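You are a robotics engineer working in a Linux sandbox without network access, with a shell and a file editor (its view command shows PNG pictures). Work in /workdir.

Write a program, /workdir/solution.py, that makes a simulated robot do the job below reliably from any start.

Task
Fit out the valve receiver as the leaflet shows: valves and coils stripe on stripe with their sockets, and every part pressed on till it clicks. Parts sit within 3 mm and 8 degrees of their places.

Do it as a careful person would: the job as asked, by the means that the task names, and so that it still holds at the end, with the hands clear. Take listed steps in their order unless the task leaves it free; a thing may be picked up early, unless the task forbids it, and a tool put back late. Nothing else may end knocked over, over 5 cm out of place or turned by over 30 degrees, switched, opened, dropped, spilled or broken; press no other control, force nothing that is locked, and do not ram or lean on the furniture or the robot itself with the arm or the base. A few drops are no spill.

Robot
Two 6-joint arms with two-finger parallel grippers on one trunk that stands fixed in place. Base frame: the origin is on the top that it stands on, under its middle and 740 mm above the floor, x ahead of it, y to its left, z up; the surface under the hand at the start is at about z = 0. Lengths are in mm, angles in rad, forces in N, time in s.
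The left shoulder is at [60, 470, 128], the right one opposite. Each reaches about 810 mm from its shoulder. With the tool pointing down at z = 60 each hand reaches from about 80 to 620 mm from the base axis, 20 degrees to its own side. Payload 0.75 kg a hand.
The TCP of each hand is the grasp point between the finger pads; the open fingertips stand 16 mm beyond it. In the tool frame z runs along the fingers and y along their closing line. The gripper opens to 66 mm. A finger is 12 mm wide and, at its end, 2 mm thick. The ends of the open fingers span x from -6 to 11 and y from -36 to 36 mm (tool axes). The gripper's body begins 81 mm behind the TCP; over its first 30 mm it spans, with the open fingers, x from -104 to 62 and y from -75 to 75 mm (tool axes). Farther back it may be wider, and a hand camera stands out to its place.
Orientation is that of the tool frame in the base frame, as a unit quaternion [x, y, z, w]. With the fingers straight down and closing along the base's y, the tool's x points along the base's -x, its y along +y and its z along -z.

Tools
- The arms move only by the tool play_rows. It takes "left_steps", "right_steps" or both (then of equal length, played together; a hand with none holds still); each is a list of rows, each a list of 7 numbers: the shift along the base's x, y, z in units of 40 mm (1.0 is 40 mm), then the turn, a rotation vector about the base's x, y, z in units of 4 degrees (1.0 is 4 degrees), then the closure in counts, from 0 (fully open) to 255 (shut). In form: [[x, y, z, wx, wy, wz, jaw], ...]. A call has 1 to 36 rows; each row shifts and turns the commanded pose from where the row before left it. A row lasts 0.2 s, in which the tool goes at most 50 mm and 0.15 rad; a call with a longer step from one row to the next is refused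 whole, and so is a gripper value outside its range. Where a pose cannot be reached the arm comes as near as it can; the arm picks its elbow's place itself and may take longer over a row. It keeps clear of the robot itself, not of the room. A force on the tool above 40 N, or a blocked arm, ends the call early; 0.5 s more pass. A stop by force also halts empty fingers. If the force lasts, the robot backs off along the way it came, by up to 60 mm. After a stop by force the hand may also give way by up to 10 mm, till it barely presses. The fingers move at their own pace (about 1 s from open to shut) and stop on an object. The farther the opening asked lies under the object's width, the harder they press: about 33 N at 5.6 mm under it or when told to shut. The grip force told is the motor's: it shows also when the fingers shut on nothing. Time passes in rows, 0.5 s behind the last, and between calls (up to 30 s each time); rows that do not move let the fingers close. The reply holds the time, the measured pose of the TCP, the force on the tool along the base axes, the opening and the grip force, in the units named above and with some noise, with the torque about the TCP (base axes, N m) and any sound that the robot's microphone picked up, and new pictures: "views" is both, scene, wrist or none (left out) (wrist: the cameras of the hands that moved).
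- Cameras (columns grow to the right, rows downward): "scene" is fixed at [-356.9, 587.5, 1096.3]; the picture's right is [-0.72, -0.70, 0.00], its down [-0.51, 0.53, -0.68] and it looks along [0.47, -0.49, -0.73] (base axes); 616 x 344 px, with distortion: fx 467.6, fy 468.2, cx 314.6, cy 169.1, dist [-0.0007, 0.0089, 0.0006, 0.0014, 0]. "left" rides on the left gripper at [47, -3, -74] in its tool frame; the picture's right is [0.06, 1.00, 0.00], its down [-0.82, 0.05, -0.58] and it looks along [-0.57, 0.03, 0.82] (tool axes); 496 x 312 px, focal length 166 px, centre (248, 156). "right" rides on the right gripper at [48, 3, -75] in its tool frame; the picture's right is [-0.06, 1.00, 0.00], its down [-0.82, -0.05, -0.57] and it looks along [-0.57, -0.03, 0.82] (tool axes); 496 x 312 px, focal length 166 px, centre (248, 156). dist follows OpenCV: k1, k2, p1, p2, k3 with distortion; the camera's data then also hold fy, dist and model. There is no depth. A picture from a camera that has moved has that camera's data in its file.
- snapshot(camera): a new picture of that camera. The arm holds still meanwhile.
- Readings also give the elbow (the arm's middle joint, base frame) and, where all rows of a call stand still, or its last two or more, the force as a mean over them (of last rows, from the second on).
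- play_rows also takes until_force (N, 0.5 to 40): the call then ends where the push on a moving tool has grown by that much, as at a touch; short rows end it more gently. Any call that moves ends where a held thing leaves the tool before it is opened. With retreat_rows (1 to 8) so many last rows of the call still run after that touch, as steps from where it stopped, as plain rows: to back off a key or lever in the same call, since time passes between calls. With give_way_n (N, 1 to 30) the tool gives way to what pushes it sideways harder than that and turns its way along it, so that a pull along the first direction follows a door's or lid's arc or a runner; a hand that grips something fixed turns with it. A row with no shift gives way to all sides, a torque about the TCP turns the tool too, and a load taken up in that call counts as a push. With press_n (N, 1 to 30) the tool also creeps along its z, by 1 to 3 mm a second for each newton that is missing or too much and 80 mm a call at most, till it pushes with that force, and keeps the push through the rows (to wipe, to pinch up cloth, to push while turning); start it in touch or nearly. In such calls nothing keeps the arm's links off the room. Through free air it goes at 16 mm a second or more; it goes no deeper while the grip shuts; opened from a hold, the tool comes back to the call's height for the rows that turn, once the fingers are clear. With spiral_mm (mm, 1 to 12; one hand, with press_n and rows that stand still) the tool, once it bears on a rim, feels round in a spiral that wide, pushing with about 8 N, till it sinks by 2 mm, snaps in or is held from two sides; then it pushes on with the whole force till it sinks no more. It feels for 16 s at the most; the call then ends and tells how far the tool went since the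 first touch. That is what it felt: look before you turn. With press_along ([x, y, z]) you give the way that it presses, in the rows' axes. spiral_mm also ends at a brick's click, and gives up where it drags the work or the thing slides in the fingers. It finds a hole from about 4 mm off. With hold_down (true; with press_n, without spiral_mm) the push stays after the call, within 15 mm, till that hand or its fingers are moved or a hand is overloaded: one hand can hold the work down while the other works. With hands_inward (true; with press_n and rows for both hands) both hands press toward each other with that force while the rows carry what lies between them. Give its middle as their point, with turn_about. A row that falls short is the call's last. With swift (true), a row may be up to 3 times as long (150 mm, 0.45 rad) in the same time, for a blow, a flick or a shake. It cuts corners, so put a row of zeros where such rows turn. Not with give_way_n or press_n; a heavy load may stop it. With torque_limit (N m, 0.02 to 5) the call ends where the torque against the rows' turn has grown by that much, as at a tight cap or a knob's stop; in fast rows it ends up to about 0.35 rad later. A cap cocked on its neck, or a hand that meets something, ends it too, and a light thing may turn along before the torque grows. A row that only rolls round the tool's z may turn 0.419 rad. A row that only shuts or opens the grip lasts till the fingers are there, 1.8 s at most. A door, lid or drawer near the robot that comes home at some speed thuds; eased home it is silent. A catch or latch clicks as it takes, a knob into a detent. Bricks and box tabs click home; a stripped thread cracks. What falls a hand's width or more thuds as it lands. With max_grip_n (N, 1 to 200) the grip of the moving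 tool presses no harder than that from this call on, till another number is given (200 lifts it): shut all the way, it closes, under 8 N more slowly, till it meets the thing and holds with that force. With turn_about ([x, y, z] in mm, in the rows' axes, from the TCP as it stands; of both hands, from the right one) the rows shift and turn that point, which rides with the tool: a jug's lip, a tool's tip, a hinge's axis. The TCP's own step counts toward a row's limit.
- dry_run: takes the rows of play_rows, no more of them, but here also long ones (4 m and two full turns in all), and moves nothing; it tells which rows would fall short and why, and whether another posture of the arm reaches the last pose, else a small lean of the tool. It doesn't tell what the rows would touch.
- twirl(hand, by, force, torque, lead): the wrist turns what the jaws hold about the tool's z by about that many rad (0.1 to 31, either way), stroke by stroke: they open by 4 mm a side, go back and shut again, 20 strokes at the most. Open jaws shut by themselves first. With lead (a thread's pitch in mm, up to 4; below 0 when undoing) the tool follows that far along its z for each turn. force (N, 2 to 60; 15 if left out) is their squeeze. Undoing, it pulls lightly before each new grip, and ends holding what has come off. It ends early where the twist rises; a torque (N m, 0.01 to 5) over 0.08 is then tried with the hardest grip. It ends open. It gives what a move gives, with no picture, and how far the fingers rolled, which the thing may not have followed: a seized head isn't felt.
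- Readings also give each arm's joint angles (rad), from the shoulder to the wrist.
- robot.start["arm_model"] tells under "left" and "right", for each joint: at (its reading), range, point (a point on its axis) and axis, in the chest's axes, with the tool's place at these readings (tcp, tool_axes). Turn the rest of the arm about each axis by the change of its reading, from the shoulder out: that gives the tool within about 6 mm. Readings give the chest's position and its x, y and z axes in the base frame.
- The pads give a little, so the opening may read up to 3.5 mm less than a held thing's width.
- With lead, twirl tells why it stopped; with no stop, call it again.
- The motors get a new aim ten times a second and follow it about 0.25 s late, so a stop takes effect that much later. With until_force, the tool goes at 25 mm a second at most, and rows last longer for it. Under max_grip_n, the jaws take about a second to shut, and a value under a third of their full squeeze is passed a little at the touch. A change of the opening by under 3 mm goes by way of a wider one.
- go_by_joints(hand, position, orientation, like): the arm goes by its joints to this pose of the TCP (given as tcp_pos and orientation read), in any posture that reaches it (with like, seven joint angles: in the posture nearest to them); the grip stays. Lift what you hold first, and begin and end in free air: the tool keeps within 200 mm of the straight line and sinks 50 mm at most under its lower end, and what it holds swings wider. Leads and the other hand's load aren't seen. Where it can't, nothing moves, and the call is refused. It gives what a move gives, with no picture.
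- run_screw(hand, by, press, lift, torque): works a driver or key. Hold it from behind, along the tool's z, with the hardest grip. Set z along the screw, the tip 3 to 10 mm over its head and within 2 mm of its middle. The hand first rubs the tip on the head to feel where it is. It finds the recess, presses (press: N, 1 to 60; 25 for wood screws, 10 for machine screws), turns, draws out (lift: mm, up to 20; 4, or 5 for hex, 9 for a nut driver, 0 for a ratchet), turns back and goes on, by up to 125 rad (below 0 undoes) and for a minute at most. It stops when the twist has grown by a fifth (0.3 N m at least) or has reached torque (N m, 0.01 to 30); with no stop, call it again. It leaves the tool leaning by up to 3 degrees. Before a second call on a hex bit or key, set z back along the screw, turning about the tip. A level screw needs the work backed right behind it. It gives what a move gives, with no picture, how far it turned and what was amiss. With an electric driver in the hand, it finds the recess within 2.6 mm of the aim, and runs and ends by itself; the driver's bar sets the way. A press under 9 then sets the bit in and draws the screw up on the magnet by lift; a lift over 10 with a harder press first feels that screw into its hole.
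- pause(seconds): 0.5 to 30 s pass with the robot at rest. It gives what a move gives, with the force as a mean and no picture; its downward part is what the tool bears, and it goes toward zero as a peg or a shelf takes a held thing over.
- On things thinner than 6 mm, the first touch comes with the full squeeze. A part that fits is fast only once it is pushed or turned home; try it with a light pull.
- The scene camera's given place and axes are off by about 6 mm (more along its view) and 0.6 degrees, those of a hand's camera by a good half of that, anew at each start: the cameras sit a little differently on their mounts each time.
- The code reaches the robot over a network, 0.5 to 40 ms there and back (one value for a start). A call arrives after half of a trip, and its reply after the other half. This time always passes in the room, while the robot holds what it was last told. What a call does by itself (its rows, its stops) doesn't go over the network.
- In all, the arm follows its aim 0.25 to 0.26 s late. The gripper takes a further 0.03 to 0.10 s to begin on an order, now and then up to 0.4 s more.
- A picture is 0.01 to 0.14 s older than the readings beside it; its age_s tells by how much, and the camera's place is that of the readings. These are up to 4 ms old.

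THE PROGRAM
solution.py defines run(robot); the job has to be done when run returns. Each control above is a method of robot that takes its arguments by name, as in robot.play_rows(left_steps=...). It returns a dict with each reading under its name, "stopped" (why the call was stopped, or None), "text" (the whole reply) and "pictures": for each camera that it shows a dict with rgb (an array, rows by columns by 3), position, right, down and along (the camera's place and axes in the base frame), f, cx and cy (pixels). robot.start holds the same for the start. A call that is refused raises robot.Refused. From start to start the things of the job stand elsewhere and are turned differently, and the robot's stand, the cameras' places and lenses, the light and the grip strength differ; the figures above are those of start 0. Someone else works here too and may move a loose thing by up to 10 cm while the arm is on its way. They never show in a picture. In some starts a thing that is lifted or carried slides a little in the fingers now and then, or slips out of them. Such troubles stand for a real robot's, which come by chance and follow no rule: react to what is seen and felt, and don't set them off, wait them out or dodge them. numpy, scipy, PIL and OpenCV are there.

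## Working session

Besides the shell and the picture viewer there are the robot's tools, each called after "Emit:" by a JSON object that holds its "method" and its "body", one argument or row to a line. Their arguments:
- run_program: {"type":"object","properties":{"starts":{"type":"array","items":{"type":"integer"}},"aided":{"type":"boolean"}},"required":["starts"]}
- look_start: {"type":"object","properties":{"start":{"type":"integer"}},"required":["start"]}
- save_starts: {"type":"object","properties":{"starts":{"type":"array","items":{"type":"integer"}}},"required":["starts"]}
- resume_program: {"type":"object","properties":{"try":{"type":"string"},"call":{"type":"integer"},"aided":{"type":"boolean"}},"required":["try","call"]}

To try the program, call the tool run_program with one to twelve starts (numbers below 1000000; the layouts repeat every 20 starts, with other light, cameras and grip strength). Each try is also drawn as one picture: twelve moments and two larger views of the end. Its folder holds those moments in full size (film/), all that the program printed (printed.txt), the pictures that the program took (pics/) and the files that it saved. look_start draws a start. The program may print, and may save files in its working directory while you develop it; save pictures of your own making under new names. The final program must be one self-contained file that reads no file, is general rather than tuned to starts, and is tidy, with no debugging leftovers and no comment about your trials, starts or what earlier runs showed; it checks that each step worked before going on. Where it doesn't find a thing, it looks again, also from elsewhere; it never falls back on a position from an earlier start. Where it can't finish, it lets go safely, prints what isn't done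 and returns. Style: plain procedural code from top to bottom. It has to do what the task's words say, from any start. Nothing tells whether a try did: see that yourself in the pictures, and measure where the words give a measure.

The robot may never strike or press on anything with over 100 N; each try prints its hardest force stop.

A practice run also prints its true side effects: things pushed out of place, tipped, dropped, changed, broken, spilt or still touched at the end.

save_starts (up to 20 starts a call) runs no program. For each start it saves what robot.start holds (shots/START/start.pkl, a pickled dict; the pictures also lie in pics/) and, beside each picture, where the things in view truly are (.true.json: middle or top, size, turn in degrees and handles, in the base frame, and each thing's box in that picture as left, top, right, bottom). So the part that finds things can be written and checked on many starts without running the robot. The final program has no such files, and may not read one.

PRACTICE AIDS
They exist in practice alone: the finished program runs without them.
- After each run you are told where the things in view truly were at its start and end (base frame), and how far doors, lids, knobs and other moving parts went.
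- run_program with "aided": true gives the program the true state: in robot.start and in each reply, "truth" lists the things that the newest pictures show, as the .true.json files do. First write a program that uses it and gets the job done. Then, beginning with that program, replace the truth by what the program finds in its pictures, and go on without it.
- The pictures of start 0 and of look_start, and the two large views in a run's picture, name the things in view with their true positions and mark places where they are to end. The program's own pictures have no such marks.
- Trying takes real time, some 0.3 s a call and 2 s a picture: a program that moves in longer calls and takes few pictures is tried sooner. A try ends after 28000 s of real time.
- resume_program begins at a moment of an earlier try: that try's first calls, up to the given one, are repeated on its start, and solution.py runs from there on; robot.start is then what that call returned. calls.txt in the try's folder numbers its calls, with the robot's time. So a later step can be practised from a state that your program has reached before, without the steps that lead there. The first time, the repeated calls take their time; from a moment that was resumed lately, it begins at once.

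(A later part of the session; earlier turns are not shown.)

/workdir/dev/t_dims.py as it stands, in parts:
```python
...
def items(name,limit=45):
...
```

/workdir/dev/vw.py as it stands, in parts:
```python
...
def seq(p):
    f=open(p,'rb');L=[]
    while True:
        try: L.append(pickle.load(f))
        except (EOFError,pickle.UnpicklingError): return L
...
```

```bash
cd /workdir; cat src/20_things.py src/30_arms.py src/90_run.py
```

```text
# ---------------------------------------------------------------- the receiver, from the middle of its work board

BOARD_TOP, DECK, SOCKET_TOP, HOLDER_TOP, RING_TOP, RING_FOOT = 9.0, 59.0, 74.3, 71.2, 24.3, 11.0
SOCKETS = {"V1": (58, 116), "RED": (58, 52), "V2": (58, -12), "GREEN": (0, 84), "OUTPUT": (-2, 14), "RECT": (-8, -56)}
HOLDERS = {"BLUE": (-62, 40), "YELLOW": (-62, -16)}
SHAFTS = {"GAIN": (-58, 112), "TUNE": (-58, -100)}
RINGS = [(-5, 190), (-5, 255), (-5, -186), (-5, -252), (98, -184), (98, -250)]
SLOTS = [(-100, -252), (-100, -186)]
TABLE = [box(-150, 900, -900, 900, -40, 0, (165, 158, 140))]
PAPER = (165, 161, 152)
LEAFLET = [box(0, 193, -210, 210, 0, 4, PAPER)] + placed(pose(ry(np.radians(27)), (10.5, 0, 2)),
                                                         [box(0, 1, -210, 210, 0, 297, PAPER)])


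def receiver_solids():
    """The board with its rings and slots, and the bare chassis."""
    wood, wood_side = (145, 114, 80), (60, 46, 33)
    solids = [box(-158, 158, -287.5, 287.5, 0, BOARD_TOP, (110, 85, 58), (58, 80, 100)),
              box(-87.2, 87.2, -144, 144, BOARD_TOP, DECK, (42, 47, 48), (98, 103, 99)),
              box(22.3, 81.6, -137.6, -68.6, DECK, 120, (25, 25, 25), (42, 42, 42)),
              cone(-16, -123.7, DECK, 101.4, 13, 13, (75, 75, 73), (125, 125, 122)),
              box(-155.6, -146, -55.2, 55.2, BOARD_TOP, BOARD_TOP + 0.2, (185, 185, 175))]
    for x, y in SOCKETS.values():
        solids += [cone(x, y, DECK, SOCKET_TOP, 17.5, 17.5, (32, 21, 16), (70, 48, 40)),
                   cone(x, y, SOCKET_TOP, SOCKET_TOP + 0.1, 3.9, 3.9, (10, 8, 8)),
                   cone(x - 14.1, y, SOCKET_TOP, SOCKET_TOP + 0.2, 1.9, 1.9, (190, 185, 175)),
                   box(x - 17.9, x - 17, y - 1.7, y + 1.7, DECK + 1.5, SOCKET_TOP - 1.2, (140, 138, 130))]
    for (x, y), label in zip(HOLDERS.values(), ((48, 66, 115), (165, 128, 45))):
        solids += [box(x - 7.6, x + 7.6, y - 15, y + 15, DECK, HOLDER_TOP, (105, 100, 90), (215, 212, 197)),
                   box(x - 17, x - 11, y - 15, y + 15, DECK, DECK + 0.2, label)]
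    for x, y in SHAFTS.values():
        solids += [cone(x, y, DECK, DECK + 4.6, 6.3, 6.3, (55, 46, 27), (110, 86, 40)),
                   cone(x, y, DECK + 4.6, DECK + 20.5, 2.6, 2.6, (72, 68, 60), (135, 135, 133))]
    for x, y in RINGS:
        solids += [cone(x, y, BOARD_TOP, RING_TOP, 14.9, 14.9, wood_side, wood),
                   cone(x, y, RING_TOP, RING_TOP + 0.1, 11.4, 11.4, (45, 41, 35))]
    for x, y in SLOTS:
        solids += [box(x + d - 3.5, x + d + 3.5, y - 15, y + 15, BOARD_TOP, 20.7, wood_side, wood) for d in (-5.4, 5.4)]
    return solids


# ---------------------------------------------------------------- the parts: foot at the origin, stripe towards -y

BLACK, STEEL, COPPER = (32, 31, 30), (140, 140, 138), (100, 50, 18)


def lathe(profile, side, top=None):
    return [cone(0, 0, z0, z1, r0, r1, side, top) for (z0, r0), (z1, r1) in zip(profile, profile[1:]) if z1 > z0]


def octal_base(radius, colour):
    return lathe([(14.7, radius), (30.6, radius)], colour) + lathe([(1, 3.7), (14.7, 3.7)], colour)


def electrodes(low, high, width, depth, mica):
    discs = [cone(0, 0, z - 0.2, z + 0.2, mica, mica, (95, 95, 92)) for z in (low, high)]
    return discs + [box(-width / 2, width / 2, -depth / 2, depth / 2, low, high, (35, 35, 37))]


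def new_kind(name, solids, hull, holds, **traits):
    """holds: heights and widths at which to grip. entry: the way from the first touch to the seat. stripe: its radius.
    symmetry: the turn after which it fits again. bite: how far the fingertips may pass its axis when it lies.
    berth: the room to leave round it once it is seated, if a brush unseats it."""
    points = np.vstack([skin(s, 12) for s in hull])
    usual = dict(stripe=None, symmetry=360, turn_step=15, entry=13, bite=12, best_slant=24, best_height=22, berth=[],
                 pins=14.7, length=points[:, 2].max(), widest=2 * points[:, 0].max(), lying=points[:, 1].max())
    return Record(name=name, solids=solids, hull=hull, points=points, holds=holds, **{**usual, **traits})


def small_valve():
    solids = (octal_base(15.25, BLACK) + lathe([(30.6, 14.2), (70.8, 14.1), (75.5, 12.8)], GLASS)
              + electrodes(41.2, 66.5, 12.7, 7, 9) + lathe([(75.5, 12.7), (79.6, 9.3), (82.1, 3.7)], (60, 62, 63)))
    hull = lathe([(0, 10), (14, 10), (14, 15), (30, 15), (30, 14), (72, 14), (82, 7)], BLACK)
    return new_kind("small valve", solids, hull, [(24.5, 30), (38, 28), (52, 28), (65, 28)], stripe=15.7)


def tall_valve():
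    bulb = [(30.6, 15.3), (50, 20), (64, 22.2), (78, 20), (91, 15.3), (102, 14.4)]
    solids = (octal_base(16.6, (75, 36, 28)) + lathe(bulb, GLASS) + electrodes(40.8, 82.2, 20, 10, 13.1)
              + lathe([(102, 14.3), (109, 10.5), (112, 5)], (60, 62, 63)))
    hull = lathe([(0, 10), (14, 10), (14, 16.5), (34, 16.5)] + bulb[1:4] + [(102, 15), (112, 8)], BLACK)
    return new_kind("tall valve", solids, hull, [(24, 33), (64, 44), (97, 32)], stripe=17)


def metal_valve():
    body = [(30.6, 16.5), (33.7, 16.5), (33.7, 12.9), (81, 12.9), (84.3, 10.8)]
    hull = lathe([(0, 10), (14, 10), (14, 15), (30.6, 15)] + body, BLACK)
    return new_kind("black metal valve", octal_base(15.3, BLACK) + lathe(body, BLACK), hull,
                    [(23.5, 30.3), (46, 26), (60, 26), (73, 26)], stripe=15.7)


def coil(name, colour, winding):
    solids = (octal_base(15.3, colour) + lathe([(30.6, 15), (78, 15), (78, 16.8), (80.3, 16.8)], colour)
              + lathe([(z, 15.4) for z in winding], COPPER))
    hull = lathe([(0, 10), (14, 10), (14, 15), (77, 15), (77, 16.5), (80, 16.5)], BLACK)
    return new_kind(name, solids, hull, [(24.5, 30), (37, 30), (52, 30), (66, 30)], stripe=15.7)


def crystal(name, colour):
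    solids = [box(-10.1, 10.1, -4.8, 4.8, 10.2, 38.8, colour), box(-7.8, 7.8, -5, 5, 16.4, 35.1, MIRROR)]
    solids += [cone(x, 0, 0.3, 10.2, 0.8, 0.8, MIRROR) for x in (-6.2, 6.2)]
    return new_kind(name, solids, [solids[0], box(-7, 7, -2, 2, 0, 10)], [(18, 20), (24, 20), (31, 20)],
                    symmetry=180, turn_step=90, pins=10.2, entry=9.5, bite=3.2, best_slant=45, best_height=24)


def can():
    solids = lathe([(0, 21.1), (91.5, 21.1), (93, 19.5)], MIRROR)
    return new_kind("screening can", solids, solids, [(22, 42), (38, 42), (54, 42), (70, 42)], symmetry=15, entry=86,
                    pins=0, best_slant=32, best_height=50, berth=lathe([(0, 24), (99, 24)], MIRROR))


def knob():
    body = lathe([(0, 15), (17, 14.7), (21, 12.3)], BLACK)
    return new_kind("fluted knob", body + lathe([(21, 8.5), (21.2, 8.5)], STEEL), body, [(10, 30)], symmetry=15,
                    entry=14, pins=0.1, best_slant=20, best_height=7)


KINDS = {kind.name: kind for kind in (
    small_valve(), can(), coil("green coil", (28, 85, 42), (37.5, 47)), coil("red coil", (140, 36, 32), (37.2, 55.2)),
    metal_valve(), tall_valve(), crystal("yellow crystal", (165, 132, 50)), crystal("blue crystal", (30, 44, 100)),
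    knob())}

# the leaflet's steps: which kind goes where, and how high its foot then is
STEPS = [("small valve", SOCKETS["V1"], 61), ("small valve", SOCKETS["V2"], 61),
         ("screening can", SOCKETS["V1"], 59), ("screening can", SOCKETS["V2"], 59),
         ("red coil", SOCKETS["RED"], 61), ("green coil", SOCKETS["GREEN"], 61),
         ("tall valve", SOCKETS["OUTPUT"], 61), ("black metal valve", SOCKETS["RECT"], 61),
         ("yellow crystal", HOLDERS["YELLOW"], 61.7), ("blue crystal", HOLDERS["BLUE"], 61.7),
         ("fluted knob", SHAFTS["GAIN"], 65.8), ("fluted knob", SHAFTS["TUNE"], 65.8)]


def new_part(kind, m):
    """evidence: for a stripe at each degree round it. promise, ends: how sure its pose is, and which end is which."""
    return Record(kind=kind, pose=m, stripe=0.0, evidence=np.zeros(360), views=[], hand=None, seated=False,
                  lost=False, trusted=False, promise=0.0, ends=0.0, failures=[], second_thoughts=0)


# ---------------------------------------------------------------- arms

SHOULDERS = {"left": np.array([60.0, 470, 128]), "right": np.array([60.0, -470, 128])}
JOINT_SIGNS = {"left": np.array([-1, 1, 1, -1, 1, -1]), "right": np.ones(6)}
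UPPER_ARM, FOREARM, HAND_LENGTH = np.array([59.55, 0, 300]), 300.0, 199.75
JOINT_LOW = np.array([-2.6, -1.7, 0.55, -2.9, 0.3, -2.95])
JOINT_HIGH = np.array([2.6, 1.17, 2.75, 2.9, 2.13, 2.95])
JOINT_PLAY = np.array([0.004, 0.014, 0.009, 0.004, 0.0045, 0.0045])
JOINT_STIFFNESS = np.array([100e3, 240e3, 380e3, 70e3, 110e3, 9e3])
FULL_OPENING, ELBOW_ROOM, SWOOP, STILL = 66.0, 100.0, 24.0, np.zeros(6)
HAND_BODY = [box(-32, 30, -75, 75, -116, -81), box(34, 62, -14, 14, -97, -71),
             box(-110, -58, -22, 22, -146, -97), box(-38, 38, -38, 38, -215, -116)]
BODY_POINTS = np.vstack([skin(s, 22) for s in HAND_BODY])
# cross-sections of a finger: z, x from and to, y from and to beyond half the opening
FINGER = np.array([[16, -3, 10, 0, 2.5], [8, -6, 11, 0.7, 5.5], [0, -8, 13, 1.5, 9], [-12, -12, 15, 2.7, 14],
                   [-26, -16, 18, 4, 19.5], [-39, -21, 21, 5.5, 25], [-48, -25, 27, 6.5, 27],
                   [-58, -25, 25, 7.5, 28], [-70, -23, 21, 8, 28]])
FINGER_POINTS = np.array([(x, y, z) for z, x0, x1, y0, y1 in FINGER for x in (x0, (x0 + x1) / 2, x1)
                          for y in (y0, y1)])

robot = None
world = Record(reading={}, clicked=False, hands={}, parts=[], missing=[name for name, _, _ in STEPS], board=None,
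               receiver=[], fixtures=[], heights=None, latched=0, last_pop=None)


def forward(side, q):
    upper = rz(q[..., 0]) @ ry(q[..., 1])
    fore = upper @ ry(q[..., 2])
    rotation = fore @ rz(q[..., 3]) @ ry(q[..., 4]) @ rz(q[..., 5])
    return pose(rotation, SHOULDERS[side] + upper @ UPPER_ARM + fore[..., 2] * FOREARM + rotation[..., 2] * HAND_LENGTH)


def backward(side, m):
    """Joint angles (elbow up) for tool poses; the elbow is straight where the arm is too short."""
    x, y, z = np.moveaxis(m[..., :3, 3] - HAND_LENGTH * m[..., :3, 2] - SHOULDERS[side], -1, 0)
    upper, crank = np.linalg.norm(UPPER_ARM), np.arctan2(UPPER_ARM[0], UPPER_ARM[2])
    cosine = np.clip((x * x + y * y + z * z - upper ** 2 - FOREARM ** 2) / (2 * upper * FOREARM), -1, 1)
    waist, bend = np.arctan2(y, x), np.arccos(cosine)
    shoulder = np.arctan2(np.hypot(x, y), z) - crank - np.arctan2(FOREARM * np.sin(bend), upper + FOREARM * cosine)
    w = ry(-shoulder - bend - crank) @ rz(-waist) @ m[..., :3, :3]
    return np.stack([waist, shoulder, bend + crank, np.arctan2(w[..., 1, 2], w[..., 0, 2]),
                     np.arccos(np.clip(w[..., 2, 2], -1, 1)), np.arctan2(w[..., 2, 1], -w[..., 2, 0])], -1)


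def tool_pose(reading, side):
    quaternion = unit(np.array(reading[side + "_orientation"]))
    half = np.arctan2(np.linalg.norm(quaternion[:3]), quaternion[3])
    return pose(turn(2 * half * unit(quaternion[:3])), reading[side + "_tcp_pos"])


def jacobian(side, q):
    """How the tool is nudged by each joint."""
    upper, fore = rz(q[0]) @ ry(q[1]), rz(q[0]) @ ry(q[1] + q[2])
    tip = forward(side, q)
    axes = np.array([UP, upper[:, 1], upper[:, 1], fore[:, 2], (fore @ rz(q[3]))[:, 1], tip[:3, 2]])
    wrist = tip[:3, 3] - HAND_LENGTH * tip[:3, 2]
    points = np.array([SHOULDERS[side]] * 2 + [SHOULDERS[side] + upper @ UPPER_ARM] + [wrist] * 3)
    return np.vstack([axes.T, np.cross(axes, tip[:3, 3] - points).T])


def read_joints(hand):
    """The joint angles, refined by the more exact reading of the tool's position."""
    q = np.delete(world.reading[hand.side + "_joint angles"], 2) * JOINT_SIGNS[hand.side]
    weight = np.array([1, 1, 1, 0.008, 0.008, 0.008])
    slope = jacobian(hand.side, q) * weight[:, None]
    miss = difference(tool_pose(world.reading, hand.side), forward(hand.side, q)) * weight
    return q + np.linalg.solve(slope.T @ slope + np.eye(6), slope.T @ miss)


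def opening(hand):
    return world.reading[hand.side + "_gripper_width"]


def base_error(hand, errors):
    return nudged(shift(*SHOULDERS[hand.side]), errors[6:12]) @ shift(*-SHOULDERS[hand.side])


def tool_at(hand, q, errors=None):
    """Where the tool truly is at these readings. errors: of the joints, the arm's base and the camera's mount."""
    errors = hand.errors if errors is None else errors
    return base_error(hand, errors) @ forward(hand.side, q + errors[:6])


def tool(hand):
    return tool_at(hand, read_joints(hand))


def mount(hand, errors=None):
    return nudged(hand.mount, (hand.errors if errors is None else errors)[12:])


def joints_for(hand, m):
    """The readings at which the tool truly is at m."""
    return backward(hand.side, inverse(base_error(hand, hand.errors)) @ m) - hand.errors[:6]


def leeway(q):
    """How far the joints are from the ends of their ranges, and the elbow from leaning too far out towards a wall."""
    behind = np.minimum(UPPER_ARM[0] * np.cos(q[..., 1]) + UPPER_ARM[2] * np.sin(q[..., 1]), 0)
    elbow = (ELBOW_ROOM + behind * np.abs(np.sin(q[..., 0]))) / 150
    return np.minimum(np.minimum(q - JOINT_LOW, JOINT_HIGH - q).min(-1), elbow)


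def finger_points(width):
    one = FINGER_POINTS + np.multiply.outer(width, [[0, 0.5, 0]])
    return np.concatenate([one, one * [1, -1, 1]], -2)


def jaw_count(width):
    return float(np.clip(255 * (1 - width / FULL_OPENING), 0, 255))


def take_reply(reply):
    """Keeps the readings, and counts the parts that are heard to snap in or to pop out."""
    world.reading = {**world.reading, "stopped": None, **reply}
    for sound in str(reply.get("heard")).split(","):
        change = ("snap" in sound or "click" in sound) - ("pop" in sound)
        if change:
            world.latched, world.clicked = world.latched + change, change > 0
        if change < 0:
            world.last_pop = np.array([reply[side + "_tcp_pos"] for side in SHOULDERS])
    return world.reading


def play(hand, rows, **options):
    return take_reply(robot.play_rows(**{hand.side + "_steps": rows}, **options))


def drive(hand, path, rest=0, **options):
    """Plays a path of joint readings, leading each joint by its play so that friction does not hold it back."""
    q = read_joints(hand)
    for start in range(0, len(path), 32):
        before, slack, rows = q, hand.slack, []
        aim = forward(hand.side, q + slack)
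        for target in path[start:start + 32]:
            moving = np.abs(target - q) > 0.0006
            slack = np.where(moving, np.sign(target - q) * JOINT_PLAY, slack)
            q = np.where(moving, target, q)
            step = difference(forward(hand.side, q + slack), aim)
            aim = forward(hand.side, q + slack)
            count = int(max(np.linalg.norm(step[:3]) / 0.148, np.linalg.norm(step[3:]) / 49.5)) + 1
            rows += [[*step[3:] / 40 / count, *np.degrees(step[:3]) / 4 / count, hand.jaw]] * count
        rows += [[0, 0, 0, 0, 0, 0, hand.jaw]] * rest * (start + 32 >= len(path))
        for first in range(0, len(rows), 36):
            if play(hand, rows[first:first + 36], **options)["stopped"]:
                break
        reached = read_joints(hand)
        hand.slack = np.where(np.abs(reached - before) > 0.03, slack,
                              np.clip(slack + q - reached, -1.2 * JOINT_PLAY, 1.2 * JOINT_PLAY))
        if world.reading["stopped"]:
            return False
        q = reached
    return True


def line_path(hand, start, goal, step=25.0):
    """Joint readings along a straight line of the tool, or None if the arm cannot follow it."""
    change = difference(goal, start)
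    count = int(max(np.linalg.norm(change[3:]) / step, np.linalg.norm(change[:3]) / (0.004 * step))) + 1
    path = joints_for(hand, np.array([nudged(start, change * i / count) for i in range(count + 1)]))
    return list(path[1:]) if leeway(path[1:]).min() > 0 and np.abs(np.diff(path, axis=0)).max() < 0.6 else None


def joint_path(hand, start, goal):
    poses = forward(hand.side, np.linspace(start, goal, 7))
    steps = np.array([difference(a, b) for a, b in zip(poses, poses[1:])])
    count = int(6 * max(np.linalg.norm(steps[:, :3], axis=1).max() / 0.13,
                        np.linalg.norm(steps[:, 3:], axis=1).max() / 42)) + 1
    return list(np.linspace(start, goal, count + 1)[1:])


def move(step):
    return np.r_[0, 0, 0, step]


def nudge(hand, steps, **options):
    """Plays steps of the tool, each a turn and a shift in the base's axes."""
    rows = []
    for step in steps:
        count = int(max(np.linalg.norm(step[:3]) / 0.135, np.linalg.norm(step[3:]) / 30)) + 1
        rows += [[*step[3:] / 40 / count, *np.degrees(step[:3]) / 4 / count, hand.jaw]] * count
    return play(hand, rows, **options)


def push(hand):
    """How much more the tool is borne than when it last came down freely."""
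    return world.reading[hand.side + "_ft_force"][2] - hand.idle


def outward(hand):
    return unit((tool(hand)[:3, 3] - SHOULDERS[hand.side]) * [1, 1, 0])


def draw_in(hand):
    """Bends an arm that stands stretched out, drawing its hand back at the same height."""
    if leeway(read_joints(hand)) < 0:
        m = shift(*-100 * outward(hand)) @ tool_pose(world.reading, hand.side)
        like = np.insert(backward(hand.side, m) * JOINT_SIGNS[hand.side], 2, 0)
        take_reply(robot.go_by_joints(hand=hand.side, position=m[:3, 3].tolist(), like=like.tolist(),
                                      orientation=list(world.reading[hand.side + "_orientation"])))


def swoop(hand, goal, sway):
    """Rises and comes down again on goal; coming the same way each time, the joints' friction repeats itself. Tells
    whether the tool got near without meeting anything."""
    way = joints_for(hand, np.array([raised(tool(hand), SWOOP), raised(goal, SWOOP), goal]))
    if (way < JOINT_LOW - 0.12).any() or (way > JOINT_HIGH + 0.05).any() or np.abs(way - read_joints(hand)).max() > 0.8:
        return False
    up, aside = move(UP * SWOOP), move(np.cross(UP, outward(hand)) * sway)
    nudge(hand, [up, difference(goal, tool(hand)) + aside, -aside - up / 4] + [-up / 4] * 3 + [STILL])
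    hand.slack = np.clip(np.linalg.solve(jacobian(hand.side, read_joints(hand)), -up), -JOINT_PLAY, JOINT_PLAY)
    borne = hand.idle + push(hand)
    hand.idle = min(borne, 4)
    return not world.reading["stopped"] and borne < 9 and np.linalg.norm(tool(hand)[:3, 3] - goal[:3, 3]) < 26


def set_opening(hand, width):
    hand.jaw = jaw_count(width)
    nudge(hand, [STILL] * 2, max_grip_n=200)


# ---------------------------------------------------------------- the job

STUCK = 70.0


def seat_of(step):
    _, place, height = STEPS[step]
    return world.board @ pose(rz(-np.pi / 2), (*place, height))


def steps_for(part):
    return [step for step, (name, _, _) in enumerate(STEPS) if name == part.kind.name]


def loose_parts():
    return [part for part in world.parts if not part.seated and not part.lost]


def carry_on(hand, plan, may_fit):
    """Brings the held part to its seat or, failing that, to a resting place."""
    part = hand.held
    if abs(wrap(part.stripe - plan.stripe)) > 0.2:
        plan = make_plan(part, plan.seat, plan.ground)
    for _ in range(5):
        target = choose_target(hand, plan, may_fit and (stripe_seen(part) or not part.kind.stripe))
        note("target", target.cost, target.fits, target.pose[:3, 3], target.pose[:3, 2])
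        if target.cost >= NEVER:
            break
        if target.fits:
            press_home(hand, terrain(), plan.seat)
            may_fit = False
        elif not put_down(hand, terrain(), target.pose):
            plan.resting[np.linalg.norm(plan.rests[:, :3, 3] - target.pose[:3, 3], axis=1) < 1] += 20
        if not hand.held or check_grip(hand) is None:
            return
    lay_aside(hand)


def move_part(part, plan, may_fit):
    """Picks the part up once, and fits it or puts it down where it is better placed."""
    choice = choose_grasp(part, plan, terrain([part]), may_fit)
    hand = choice.hand
    note("choice", part.kind.name, choice.cost, hand.side, part.pose @ choice.approach, apply(choice.grasp, PAD)[2])
    park(other_hand(hand), terrain())
    if look_before(hand, terrain(), part.pose @ choice.approach):
        if not still_there(part, hand):
            return
        if may_fit and abs(wrap(part.stripe - plan.stripe)) > 0.2 and part.second_thoughts < 3:
            part.second_thoughts += 1
            return
        part.second_thoughts = 0
        if pick_up(part, choice):
            part.failures = []
            return carry_on(hand, plan, may_fit)
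    part.failures.append((hand.side, choice.grasp))


def clear_ahead(step):
    """Moves those parts out that will be hard to get at once the parts before them are fitted."""
    for _ in range(5):
        find_lost()
        urgent, blocked = [], []
        for part in loose_parts():
            last = steps_for(part)[-1]
            fitted = [s for k in range(step, last) for s in placed(seat_of(k), KINDS[STEPS[k][0]].hull)]
            later = terrain([other for other in loose_parts() if steps_for(other)[-1] <= last], fitted)
            grasps = grasp_set(part.kind)
            if not fitted or access_cost(list(world.hands.values()), later, part.kind, part.pose @ grasps.poses,
                                         passing_width(part.kind, part.pose, grasps.width)).min() < 4:
                continue
            plan = make_plan(part, seat_of(last), terrain([part], fitted))
            cost = choose_grasp(part, plan, terrain([part]), False).cost
            later_cost = choose_grasp(part, plan, later, True).cost
            if cost < min(later_cost - 3, NEVER):
                urgent.append((cost, part, plan))
            elif later_cost > STUCK:
                blocked.append((part, plan, choose_grasp(part, plan, terrain([part]), True).cost))
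        note("early", len(urgent), len(blocked))
        cost, part, plan = min(urgent, key=lambda option: option[0], default=(NEVER, None, None))
        if part and (cost < STUCK or not make_room(part, plan, cost)):
            move_part(part, plan, False)
        elif not part and not any(make_room(*option) for option in blocked):
            return


def make_room(part, plan, cost):
    """Moves a neighbour away if that makes the part much easier to take. Tells whether there was one."""
    place = part.pose[:3, 3]
    near = [other for other in loose_parts() if other is not part and np.linalg.norm(other.pose[:3, 3] - place) < 190]
    near.sort(key=lambda other: np.linalg.norm(other.pose[:3, 3] - place))
    for group in [[other] for other in near] + [near]:
        if choose_grasp(part, plan, terrain([part] + group), True).cost < min(cost - 14, STUCK):
            for other in group:
                ground = terrain([other], [cone(place[0], place[1], 0, 100, 90, 90)])
                other_plan = make_plan(other, seat_of(steps_for(other)[-1]), ground)
                if choose_grasp(other, other_plan, terrain([other]), False).cost < STUCK:
                    note("make room")
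                    move_part(other, other_plan, False)
                    return True
    return False


def is_done(step):
    return any(part.seated and step in steps_for(part) and np.linalg.norm((part.pose - seat_of(step))[:2, 3]) < 5
               for part in world.parts)


def fit_step(step):
    """Fits one part of the leaflet."""
    setbacks = 0
    for _ in range(24):
        if is_done(step) or setbacks > 4:
            return
        find_lost()
        for part in loose_parts():
            square_to_stripe(part)
        options = [(choose_grasp(part, plan, plan.ground, True).cost, part, plan) for part in loose_parts()
                   if step in steps_for(part) for plan in [make_plan(part, seat_of(step), terrain([part]))]]
        cost, part, plan = min(options, key=lambda option: option[0], default=(NEVER, None, None))
        if part is None:
            setbacks += 2
            search_everywhere()
        elif cost > 30 and make_room(part, plan, cost):
            continue
        elif cost < NEVER and len(part.failures) < 4:
            move_part(part, plan, True)
        elif part.trusted or part.failures:
            setbacks += 1
            drag_out(part)
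        else:
            setbacks += 1
            part.lost = True


def fit_out():
    """Takes the leaflet's steps in order, and again those that are then not done. No can goes over an empty socket."""
    for step in 2 * list(range(len(STEPS))):
        beneath = [earlier for earlier in range(step) if STEPS[earlier][1] == STEPS[step][1]]
        if not is_done(step) and all(is_done(earlier) for earlier in beneath):
            clear_ahead(step)
            note("STEP", step, STEPS[step][0])
            fit_step(step)
            press_again()


def run(given_robot):
    global robot
    robot = given_robot
    take_reply(robot.start)
    try:
        if get_to_know_the_place():
            fit_out()
    except (robot.Refused, ValueError) as trouble:
        print("Stopped early:", trouble)
    for hand in world.hands.values():
        if hand.held:
            lay_aside(hand)
        park(hand, terrain())
    undone = [name for step, (name, _, _) in enumerate(STEPS) if not is_done(step)]
    print("Not fitted: " + ", ".join(undone) if undone else "Every part is pressed home.")
```

```bash
cd /workdir/dev; cat nd.py | head -60; ls ../runs | tr '\n' ' ' | cut -c1-2500; cat dbg.py | head -80
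```

```text
# detailed notes merged with replies. usage: nd.py run from to [r]
import sys,glob,numpy as np
from nv import lines
from vw import seq
run=sys.argv[1];a,b=map(int,sys.argv[2:4]);R={r[0]:r for r in seq(glob.glob(f'/workdir/runs/{run}*/replies.pkl')[0])} if len(sys.argv)>4 else {}
L=lines(run)
for n in range(a,b+1):
    if n in R and R[n][1]=='play_rows':
        _,_,by,k,r=R[n];h='left' if 'left_steps' in k else 'right';rows=k[h+'_steps']
        print(' ',n,by,len(rows),np.round(rows[:,:3].sum(0)*40,1),'->',np.array(r[h+'_tcp_pos']),'F',np.array(r[h+'_ft_force']),'w',r[h+'_gripper_width'],'g',r[h+'_grasp_force'])
    for m,t,s in L:
        if int(m)==n and not(R and s[:5] in('lower','promi')): print(n,s[:170])
002_start0 003_start0 003_start1 003_start2 004_start2 005_start19 005_start2 006_start19 006_start2 007_start2 008_start2 009_start2 010_start2 011_start2 012_start2 013_start2 014_start0 014_start19 014_start2 014_start9 015_start20 015_start21 015_start22 015_start23 015_start24 015_start25 015_start26 015_start27 015_start28 015_start29 016_start30 016_start31 016_start32 016_start33 016_start34 016_start35 016_start36 016_start37 016_start38 016_start39 017_start40 017_start41 017_start42 017_start43 017_start44 017_start45 018_start43 019_start43 020_start43 021_start46 021_start47 021_start48 021_start49 021_start50 021_start63 022_start51 022_start52 022_start53 022_start54 022_start55 022_start56 023_start57 023_start58 023_start59 023_start69 023_start70 023_start72 024_start61 024_start62 024_start64 024_start65 024_start78 024_start79 025_start60 025_start66 025_start67 025_start68 025_start81 025_start83 026_start100 026_start101 026_start102 026_start103 026_start104 026_start105 029_start100 029_start238 030_start100 030_start106 030_start107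 030_start108 030_start270 030_start278 031_start13 032_start309 032_start311 032_start312 032_start313 032_start314 032_start315 033_start309 034_start309 035_start309 036_start409 036_start412 036_start415 036_start416 036_start417 036_start419 
import pickle,time,os,sys,traceback
np.set_printoptions(precision=1,suppress=True,linewidth=200)
cv2.setNumThreads(1)
OUT=open('notes.txt','w');CALLS=open('replies.pkl','wb');LIMIT=1050
def desc(M): return '(%d,%d,%d h%d l%d r%d)'%(*M[:3,3],np.degrees(np.arctan2(-M[0,1],M[1,1])),np.degrees(np.arctan2(-M[2,0],-M[2,2])),np.degrees(np.arcsin(M[2,1])))
def fmt(w):
    if isinstance(w,np.ndarray): return desc(w) if w.shape==(4,4) else '['+' '.join(('%.2f' if abs(np.linalg.norm(w)-1)<1e-6 else '%.1f')%x for x in w)+']'
    if isinstance(w,(float,np.floating)): return '%.2f'%w
    if isinstance(w,(list,tuple)): return '['+' '.join(fmt(x) for x in w if not (isinstance(x,str) and x==''))+']'
    return str(w)
def note(*w): print('%d %.0f'%(robot.n,world.reading['time']),*map(fmt,w),file=OUT,flush=True)
class Log:
    def __init__(s,r): s.r=r;s.start=r.start;s.Refused=r.Refused;s.n=0
    def __getattr__(s,n):
        def f(**k):
            if s.n>LIMIT: raise RuntimeError('call limit')
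            r=getattr(s.r,n)(**k);s.n+=1
            pickle.dump((s.n,n,sys._getframe(1).f_back.f_back.f_code.co_name,{a:np.float32(b) for a,b in k.items() if a not in('camera','hand')},{a:b for a,b in r.items() if a not in('pictures','text','truth')}),CALLS);CALLS.flush()
            if r.get('stopped') or r.get('heard'): note('!!',n,r.get('stopped'),r.get('heard'))
            return r
        return f
def TRUE(): return shift(374,-64,0)@inverse(world.board)
_look=look;NV=[0]
def look(hand):
    v=_look(hand);v.truth=world.reading.get('truth') or [];v.n=robot.n;k=hand.held
    d=dict(n=robot.n,rgb=cv2.imencode('.png',v.image.astype(np.uint8))[1],board=world.board,camera=v.camera,q=v.quality,side=hand.side,mount=v.mount,width=opening(hand),joints=v.joints,errors=hand.errors,truth=v.truth,tool=tool(hand),by=sys._getframe(1).f_code.co_name+'/'+sys._getframe(2).f_code.co_name,
           held=k and (k.kind.name,hand.grip,k.stripe),parts=[(p.kind.name,p.pose,p.stripe,p.seated,bool(p.hand)) for p in world.parts])
    with open('views%d.pkl'%(NV[0]//100),'ab') as f: pickle.dump(d,f)
    NV[0]+=1
    if k:
        c=apply(TRUE()@tool(hand)@hand.grip,UP*k.kind.length/2);T=[t for t in v.truth if t['name']==k.kind.name]
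        if T: t=min(T,key=lambda t:np.linalg.norm(c-t['centre']));note('   true held',np.array(t['centre'])-c,t['yaw'],t['tilt'])
    return v
_run=run
def run(r):
    t0=time.time()
    try: _run(Log(r))
    except Exception: traceback.print_exc(file=OUT);print(traceback.format_exc()[-400:])
    note('END');print('real %.0f cpu %.0f calls %d views %d seated %d'%(time.time()-t0,time.process_time(),robot.n,NV[0],sum(p.seated for p in world.parts)))
_map=map_room
def map_room(*a):
    _map(*a);np.save('heights.npy',world.heights.astype(np.float16))
```

```bash
cd /workdir/dev; cat > t_snap.py <<'E'
# sequences of pushes and sounds in press_on
import sys,glob,re,numpy as np,collections
from vw import seq
tot=collections.Counter()
for d in sorted(glob.glob('/workdir/runs/0*')):
    n=int(d.split('/')[-1][:3])
    if n<int(sys.argv[1]) or not glob.glob(d+'/notes.txt') or not glob.glob(d+'/replies.pkl'): continue
    R={r[0]:r for r in seq(d+'/replies.pkl')}
    kind=None;pad=None;cur=[];grip=None
    for l in open(d+'/notes.txt'):
        w=l.split()
        if len(w)<3 or not w[0].isdigit(): continue
        c=int(w[0])
        if w[2]=='choice': kind=' '.join(w[3:5]);pad=w[-1]
        if w[2]=='grip': grip=l[l.index('['):l.index('stripe')]
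        if w[2]=='push':
            if not cur: start=c;g0=grip
            cur.append('%.0f'%float(w[-1]))
        if w[2]=='!!' and cur: cur.append(w[-1].upper()+'@'+R[c][2][:4]+('' if R[c][2]!='rock' else '%+.0f'%(R[c][3][[k for k in R[c][3] if 'steps' in k][0]][:,2].sum()*40)))
        if w[2]=='opened' and cur: cur.append('|o%s|'%w[5].rstrip(']'))
        if w[2] in('left','lift','LOST') and cur:
            s=' '.join(cur);odd='POP' in s or s.count('|o')>1 or w[2]!='left'
            tot[kind,odd]+=1
            if odd: print(d.split('/')[-1],start,kind,pad,s,w[2])
            cur=[]
print(sorted(tot.items()))
E
python3 t_snap.py 22 | cut -c1-260 | head -120
```

```text
022_start52 440 black metal 19.53 4 8 6 11 16 |o-0.7| -1 2 SNAP@rock-4 3 |o-3.0| left
023_start69 283 red coil 63.22 -1 2 SNAP@rock-7 1 |o-2.5| POP@rise left
023_start69 299 green coil 61.76 7 11 13 18 SNAP@swoo LOST
024_start79 446 black metal 19.53 2 7 12 |o-3.0| 1 6 SNAP@rock-4 8 POP@rock+16 |o-1.8| -3 -1 SNAP@rock-4 -1 |o-4.5| left
024_start79 519 blue crystal 17.62 7 POP@rock+7 |o-0.5| SNAP@set_ |o-0.6| left
025_start66 436 black metal 19.53 8 14 |o2.2| 2 6 10 12 15 |o2.3| -3 -1 -0 SNAP@rock-4 2 POP@set_ |o2.2| lift
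025_start66 466 black metal 19.53 8 12 |o0.6| -2 4 6 12 SNAP@rock-4 15 |o-0.8| left
025_start67 276 red coil 20.36 8 |o-0.8| POP@rise left
025_start67 288 green coil 21.72 4 12 12 21 SNAP@swoo lift
025_start68 362 red coil 48.03 -7 |o-1.0| POP@set_ left
025_start68 376 green coil 20.26 4 7 11 12 16 7 9 14 19 SNAP@lowe lift
025_start81 304 screening can 50.03 1 2 8 13 |o0.7| SNAP@set_ |o-1.5| left
025_start81 363 green coil 21.72 3 1 SNAP@rock-6 4 POP@rock+19 |o3.1| 2 SNAP@rock-6 3 |o2.0| left
025_start83 417 black metal 19.53 5 9 14 |o1.7| -2 4 8 8 16 |o2.4| -2 -1 -1 SNAP@rock-4 7 POP@rock+18 |o4.5| lift
026_start102 461 black metal 19.53 6 11 14 |o1.1| SNAP@set_ |o6.7| left
026_start103 494 black metal 19.53 3 8 11 14 |o-2.9| SNAP@set_ |o-0.5| left
036_start415 403 black metal 19.53 0 6 7 11 13 |o-1.5| -2 -1 SNAP@rock-4 4 POP@rock+14 |o5.7| -2 -2 0 SNAP@rock-4 7 POP@rock+17 |o6.1| lift
036_start415 442 black metal 19.53 -2 -0 -1 -1 |o-12.2| -3 -3 -2 -2 6 |o-16.2| lift
036_start419 651 blue crystal 17.56 7 10 13 |o1.3| -2 SNAP@rock-6 2 |o2.3| left
[(('black metal', False), 35), (('black metal', True), 9), (('blue crystal', False), 28), (('blue crystal', True), 2), (('fluted knob', False), 82), (('green coil', False), 40), (('green coil', True), 4), (('red coil', False), 38), (('red coil', True), 3), (('
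```

```bash
cd /workdir; cat src/60_planning.py; grep -n "^PAD\|PAD =" src/*.py
```

```text
# ---------------------------------------------------------------- planning grasps and regrasps

HEADINGS = np.arange(0, 360, 15)
SPINS = pose(rz(np.radians(HEADINGS)))
SLANTS = (-122, -110, -100, -80, -71, -62, -45, -25, 0, 12, 22, 32, 42, 52, 62, 68, 74, 82, 94, 102, 110, 122, 138)
SKEWS, ROLLS = (0, -14, 14, -27, 27, -36, 36), (0, -9, 9, -16, 16)
NEVER = 1000.0
ROOM_COST = np.array([NEVER, 20, 7, 3, 1, 0])
WIDE, NARROW = 18.0, 7.0
PAD = np.array([4.0, 0, 16])


def grasp_set(kind):
    """The tool's poses in the part's frame, by heading and by slant and height, and what each of the latter costs."""
    poses, choices = [], []
    skin_points = np.vstack([skin(s, 3) for s in kind.hull])
    for height, width in kind.holds:
        for slant in SLANTS:
            sine, cosine = np.abs([np.sin(np.radians(slant)), np.cos(np.radians(slant))])
            beyond = np.clip((kind.bite - 6 * cosine) / sine, -1, 3 + 6 * sine ** 2) if sine > 0.5 else 3
            m = pose(leaning(90, slant), UP * height) @ shift(*UP * beyond - PAD)
            x, y, z = apply(inverse(m), skin_points).T
            low, high, gap = (np.interp(-z, -FINGER[:, 0], FINGER[:, i]) for i in (1, 2, 3))
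            pinched = (z < 16) & (x > low) & (x < high) & (np.abs(y) > width / 2 + gap + 1.1)
            if not pinched.any() and distance(HAND_BODY, np.c_[x, y, z]).min() > 9:
                poses.append(pose(rz(-np.pi / 2)) @ m)
                choices.append((slant, height, width))
    slant, height, width = np.array(choices).T
    cost = 2.5 * (slant < 0) + 1.0 * (np.abs(slant) > 100) + 5.0 * (height > 90) + np.zeros((len(HEADINGS), 1))
    flat_on = (HEADINGS[:, None] % 180 == 0) & (kind.turn_step == 90)
    cost += NEVER * (HEADINGS[:, None] % kind.turn_step != 0) + 15 * flat_on
    width = np.where(flat_on, 2 * kind.lying, width)
    return Record(poses=SPINS[:, None] @ np.array(poses), height=height, width=width, cost=cost)


def access_cost(hands, ground, kind, poses, width, lift=38):
    """What it costs each of the hands to come down on these tool poses from lift above, round a part this wide."""
    costs = np.full((len(hands),) + poses.shape[:-2], NEVER)
    level = (np.abs(poses[..., 2, 1]) < 0.55) & (poses[..., 2, 2] < -0.1)
    some, width = poses[level], np.broadcast_to(width, level.shape)[level]
    found = np.zeros((len(hands), len(some))) + 16 * some[:, 2, 1] ** 2
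    for cost, hand in zip(found, hands):
        q, above = joints_for(hand, some), joints_for(hand, raised(some, lift))
        spare = np.minimum(leeway(q), leeway(above))
        smooth = np.abs(above - q).max(-1) < 0.3 + lift / 150
        clear = margins_kept(ground, forearm_points(hand, q), 50) == len(MARGINS)
        cost += np.where((spare > 0.02) & smooth & clear, 14 * np.maximum(0.25 - spare, 0), NEVER)
        cost += 0.6 * np.abs(q[:, 3]) + 0.2 * np.abs(q[:, 5]) + 1.5 * np.maximum(1.2 - q[:, 2], 0)
    usable = (found < NEVER).any(0)
    some, width = some[usable], width[usable]
    room = ROOM_COST[hand_room(ground, some, width + WIDE)]
    tight = room > 3
    room[tight] = np.minimum(room[tight], 3 + ROOM_COST[hand_room(ground, raised(some[tight], 0.45 * kind.bite),
                                                                  width[tight] + NARROW)])
    found[:, usable] += room
    costs[:, level] = np.minimum(found, NEVER)
    return costs


def passing_width(kind, m, width):
    """The width that the fingers must clear on their way down to a grip this wide on a part at m."""
    return np.where(lies(m), width, kind.widest)


def seat_poses(part, seat):
    """The poses of the part's frame in which it sits rightly in this seat."""
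    return seat @ pose(rz(-part.stripe)) @ SPINS[::part.kind.symmetry // 15]


def fitting_cost(hands, ground, kind, poses, seat):
    """What it costs to fit a part that is held with the tool at these poses: low, slanted, in sight of the stripe."""
    slant = np.degrees(np.arctan2(-poses[..., 2, 0], -poses[..., 2, 2]))
    height = apply(poses, PAD)[..., 2] - seat[2, 3]
    cost = 0.08 * np.abs(slant - kind.best_slant) + 0.12 * np.abs(height - kind.best_height) + NEVER * (slant < -8)
    if kind.stripe:
        aside = np.degrees(np.arccos(np.clip(poses[..., :3, 1] @ -seat[:3, 0], -1, 1)))
        cost = cost + (aside / 32) ** 2 + NEVER * (aside > 56)
    return np.minimum(cost + access_cost(hands, ground, kind, poses, kind.widest - 6, kind.entry + 32), NEVER)


def free_spots(ground, radius, count):
    """Flat places of this radius beside the chassis, well spread and as roomy as can be."""
    heights = np.ascontiguousarray(ground[..., 0])
    disc = cv2.getStructuringElement(cv2.MORPH_ELLIPSE, (2 * int(radius / CELL) + 1,) * 2)
    flat = (cv2.dilate(heights, disc) - cv2.erode(heights, disc) < 1) & (heights < BOARD_TOP + 1)
    room = cv2.distanceTransform(np.uint8(heights < BOARD_TOP + 4), cv2.DIST_L2, 3) * CELL
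    places = np.dstack(np.meshgrid(np.arange(-240, 150, 10), np.arange(-320, 321, 10))).reshape(-1, 2)
    places, handy = places + world.board[:2, 3], -0.05 * np.abs(places[:, 0] + 110)
    merit = np.where(height_at(flat, places), np.minimum(height_at(room, places), 75), 0) + handy
    spots = []
    while len(spots) < count and merit.max() > radius:
        best = places[merit.argmax()]
        spots.append(np.r_[best, height_at(heights, best)])
        merit[np.linalg.norm(places - best, axis=1) < 75] = 0
    return spots


def resting_poses(ground, kind):
    """Poses in which a part of this kind can be put down, and for each a cost by its spin about its own axis."""
    poses, costs = [], []
    if kind.stripe:
        rings = apply(world.board, [(x, y, RING_FOOT) for x, y in RINGS])
        poses += [shift(*ring) for ring in rings if height_at(ground, ring)[MARGINS.index(24) + 1] < RING_TOP + 1]
    elif kind.pins < 1:
        poses += [shift(*spot) for spot in free_spots(ground, 24, 12)]
    costs += [np.full(len(HEADINGS), 8.0)] * len(poses)
    for spot in free_spots(ground, kind.widest / 2 + 20, 5) if kind.length > kind.widest else ():
        for heading in np.radians(HEADINGS[::3]):
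            m = pose(rz(heading) @ rx(np.pi / 2), spot + UP * kind.lying) @ shift(0, 0, -kind.length / 2)
            if np.abs(height_at(ground, apply(m, kind.points))[:, :4] - spot[2]).max() < 1:
                poses.append(m)
                costs.append(np.where(HEADINGS % (180 if kind.turn_step == 90 else 15), NEVER, 13.0))
    return np.array(poses).reshape(-1, 4, 4), np.array(costs).reshape(-1, len(HEADINGS))


def make_plan(part, seat, ground):
    """What it costs to get the part into the seat from each grasp: at once, and by putting it down on the way."""
    kind, hands, spins = part.kind, list(world.hands.values()), np.arange(len(HEADINGS))
    grasps = grasp_set(kind)
    fitting = fitting_cost(hands, ground, kind, seat_poses(part, seat)[0] @ grasps.poses, seat)
    fitting = np.min([np.roll(fitting, -k, 1) for k in spins[::kind.symmetry // 15]], 0)
    rests, rest_costs = resting_poses(ground, kind)
    access = [access_cost(hands, ground, kind, m @ grasps.poses, passing_width(kind, m, grasps.width)) for m in rests]
    access = np.float32(access).reshape((-1,) + fitting.shape)[:, :, (spins[:, None] + spins) % len(spins)]
    by_resting = NEVER
    for _ in range(3):
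        held = np.float32(np.minimum(fitting, by_resting) + grasps.cost)
        resting = np.minimum((access + held[:, None]).min((1, 3, 4)), 80)
        if kind.stripe:
            resting = 0.5 * resting + 0.25 * (np.roll(resting, 1, 1) + np.roll(resting, -1, 1))
        resting = resting + rest_costs
        by_resting = (access + np.float32(resting)[:, None, :, None, None]).min((0, 2), initial=NEVER)
    return Record(grasps=grasps, fitting=fitting, by_resting=by_resting, rests=rests, resting=resting, seat=seat,
                  ground=ground, stripe=part.stripe)


def approaches(part, grasps):
    """The tool's poses from which the fingers, as they shut, turn the part into each grasp, the width that they must
    clear, and the cost: squarely, askew to a crystal or a lying part, or rolled over a lying crystal."""
    middles, upward, boxy = pose(position=np.outer(grasps.height, UP)), part.pose[2, :3], part.kind.turn_step == 90
    for roll in ROLLS if boxy and lies(part.pose) else ROLLS[:1]:
        for skew in SKEWS if boxy or lies(part.pose) else SKEWS[:1]:
            lift = upward * 0.22 * abs(roll) * (abs(upward[0]) < 0.15)
            askew = pose(turn(upward * np.radians(skew)) @ rz(np.radians(roll)), lift)
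            width = passing_width(part.kind, part.pose, grasps.width) / np.cos(np.radians(skew)) + 0.15 * abs(skew)
            cost = 0.25 * abs(skew) + 8 * (abs(skew) > 30) + 0.6 * abs(roll) + 2.5 * np.linalg.norm(lift)
            yield middles @ askew @ inverse(middles) @ grasps.poses, width, cost


def choose_grasp(part, plan, ground, may_fit):
    """The best way to begin: its cost, its hand, the tool's pose in the part's frame, and the part's width there.
    Where there is no other, the part is taken by the very tips of the fingers."""
    hands, grasps, kind = list(world.hands.values()), plan.grasps, part.kind
    onward = grasps.cost + np.minimum(plan.by_resting, plan.fitting + NEVER * (not may_fit))
    for side, grasp in part.failures:
        onward[list(world.hands).index(side)] += 6 * np.exp(-np.abs(grasps.poses - grasp)[..., :3, :3].sum((-1, -2)))
    best = Record(cost=np.inf)
    for shallower, penalty in ((0, 0), (0.35 * kind.bite, 35)):
        for poses, width, cost in approaches(part, grasps):
            if onward.min() + penalty + cost < best.cost:
                costs = access_cost(hands, ground, kind, raised(part.pose @ poses, shallower), width)
                costs += onward + penalty + cost
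                hand, heading, choice = np.unravel_index(costs.argmin(), costs.shape)
                at = (heading, choice)
                if costs.min() < best.cost:
                    best = Record(cost=costs.min(), hand=hands[hand], approach=poses[at], passing=width[at],
                                  grasp=grasps.poses[at], width=grasps.width[at])
    return best


def choose_target(hand, plan, may_fit):
    """The best way on with the part in the hand: its cost, the pose to bring it to, and whether that is its seat."""
    part, grasp, ground = hand.held, inverse(hand.grip), plan.ground
    seats, rests = seat_poses(part, plan.seat), (plan.rests[:, None] @ SPINS).reshape(-1, 4, 4)
    fitting = fitting_cost([hand], ground, part.kind, seats @ grasp, plan.seat)[0] + NEVER * (not may_fit)
    resting = access_cost([hand], ground, part.kind, rests @ grasp, part.kind.widest)[0] + plan.resting.ravel()
    targets = np.concatenate([seats, rests])
    costs = np.r_[fitting, resting] + np.linalg.norm(targets[:, :3, 3] - tool(hand)[:3, 3], axis=1) / 400
    return Record(cost=costs.min(), pose=targets[costs.argmin()], fits=costs.argmin() < len(seats))


src/60_planning.py:10:PAD = np.array([4.0, 0, 16])
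```

```bash
cd /workdir/dev; cat > t_snap2.py <<'E'
# lowest fingertip height over the foot, against the pushes needed
import sys,glob,re,numpy as np,collections
from vw import seq
out=[]
for d in sorted(glob.glob('/workdir/runs/0*')):
    n=int(d.split('/')[-1][:3])
    if n<22 or not glob.glob(d+'/notes.txt') or not glob.glob(d+'/replies.pkl'): continue
    kind=None;pad=None;cur=[];grip=None
    for l in open(d+'/notes.txt'):
        w=l.split()
        if len(w)<3 or not w[0].isdigit(): continue
        c=int(w[0])
        if w[2]=='choice': kind=' '.join(w[3:5]);pad=w[-1];side=[x for x in w if x in('left','right')][0]
        if w[2]=='grip': grip=[np.array(x.split(),float) for x in re.findall(r'\[(.*?)\]',l)];wd=w[4]
        if w[2]=='push':
            if not cur: start=c;g0=grip;w0=wd
            cur.append('%.0f'%float(w[-1]))
        if w[2]=='!!' and cur: cur.append(w[-1].upper())
        if w[2]=='opened' and cur: cur.append('|o%s|'%w[5].rstrip(']'))
        if w[2] in('left','lift','LOST') and cur:
            f,a=g0[:2];low=min((np.array([x,0,16])-f)@a for x in(-3,10))
            out.append((kind,low,d.split('/')[-1],start,side,pad,w0,'lean %.0f'%np.degrees(np.arcsin(-a[0])),' '.join(cur)))
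            cur=[]
for o in sorted(out):
    if o[0].startswith(sys.argv[1]): print('%.1f'%o[1],*o[2:])
E
python3 t_snap2.py black | cut -c1-170 | head -60
```

```text
11.7 025_start66 436 right 19.53 29.70 lean 33 8 14 |o2.2| 2 6 10 12 15 |o2.3| -3 -1 -0 SNAP 2 POP |o2.2|
11.9 025_start83 417 right 19.53 29.70 lean 31 5 9 14 |o1.7| -2 4 8 8 16 |o2.4| -2 -1 -1 SNAP 7 POP |o4.5|
12.0 025_start66 466 right 19.53 29.90 lean 31 8 12 |o0.6| -2 4 6 12 SNAP 15 |o-0.8|
13.4 026_start102 461 right 19.53 29.60 lean 31 6 11 14 |o1.1| SNAP |o6.7|
13.7 030_start106 390 right 19.53 29.70 lean 33 6 |o0.9|
14.1 023_start70 419 right 19.53 29.70 lean 31 8 |o-0.0|
14.4 022_start55 444 right 19.53 29.70 lean 33 -2 0 3 9 SNAP 11 |o-0.7|
14.6 036_start419 523 right 19.53 30.20 lean 33 -1 -1 SNAP -1 |o0.3|
14.9 023_start72 423 right 19.53 29.80 lean 35 -1 -0 SNAP 6 |o-0.9|
15.0 023_start57 493 right 19.53 30.00 lean 33 -0 -0 SNAP 9 |o-0.6|
15.1 025_start81 463 right 19.53 30.00 lean 32 -0 -1 SNAP 4 |o-1.1|
15.4 036_start416 678 right 19.53 29.60 lean 33 6 |o-0.5|
15.8 036_start417 516 right 20.72 29.30 lean 23 6 |o-0.8|
15.9 036_start412 456 right 19.53 30.20 lean 29 3 |o-0.6|
16.0 022_start53 484 right 19.53 29.60 lean 32 -0 SNAP 6 |o-0.1|
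16.3 024_start79 446 right 19.53 29.90 lean 29 2 7 12 |o-3.0| 1 6 SNAP 8 POP |o-1.8| -3 -1 SNAP -1 |o-4.5|
16.3 024_start62 450 right 19.53 30.20 lean 30 2 |o-1.6|
16.3 023_start59 507 right 20.72 30.00 lean 23 6 |o-0.2|
16.4 022_start52 440 right 19.53 29.90 lean 30 4 8 6 11 16 |o-0.7| -1 2 SNAP 3 |o-3.0|
17.0 026_start103 494 right 19.53 29.70 lean 27 3 8 11 14 |o-2.9| SNAP |o-0.5|
17.1 023_start69 496 right 20.72 29.40 lean 22 -1 |o-1.6|
17.2 026_start101 463 right 20.72 28.90 lean 21 -1 SNAP 2 |o-5.3|
17.2 022_start56 529 right 19.53 29.70 lean 28 3 SNAP 7 |o-4.3|
17.3 030_start108 413 right 20.72 29.10 lean 22 1 SNAP 4 |o-1.0|
17.7 023_start58 417 right 20.72 29.40 lean 22 0 2 4 SNAP 8 |o-0.8|
17.8 024_start78 441 right 20.72 30.00 lean 24 1 SNAP 7 |o-0.4|
18.1 026_start105 463 right 20.72 29.80 lean 22 1 |o-1.3|
18.3 024_start64 455 right 20.72 29.60 lean 21 2 |o-1.3|
18.3 025_start68 557 right 20.72 29.10 lean 20 2 SNAP 8 |o-3.2|
18.4 036_start415 403 right 19.53 30.00 lean 27 0 6 7 11 13 |o-1.5| -2 -1 SNAP 4 POP |o5.7| -2 -2 0 SNAP 7 POP |o6.1|
18.7 025_start83 450 right 19.53 31.50 lean 32 7 |o-1.0|
18.9 024_start61 485 right 20.72 29.30 lean 21 0 SNAP 2 |o-6.8|
19.8 030_start270 446 right 20.72 29.20 lean 20 -1 |o-3.7|
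20.5 025_start60 422 right 19.53 31.60 lean 33 7 |o-0.8|
22.9 022_start54 392 right 20.72 31.30 lean 14 4 |o-0.5|
25.9 036_start415 442 right 19.53 27.80 lean 28 -2 -0 -1 -1 |o-12.2| -3 -3 -2 -2 6 |o-16.2|
38.6 026_start104 626 right 43.22 24.20 lean 24 6 |o-0.7|
38.9 025_start67 479 right 43.22 24.20 lean 24 2 |o-0.5|
39.3 030_start100 460 right 43.22 23.30 lean 22 5 |o1.9|
44.4 030_start278 411 right 42.03 24.10 lean 34 -1 |o-1.0|
55.2 036_start409 446 right 57.22 23.50 lean 25 2 5 SNAP 8 |o-2.3|
55.2 030_start107 453 right 57.22 23.70 lean 25 0 |o-2.7|
63.9 022_start51 480 right 70.22 24.40 lean 23 -1 |o-2.6|
70.0 024_start65 503 right 70.22 24.20 lean 24 -0 |o-3.0|
```

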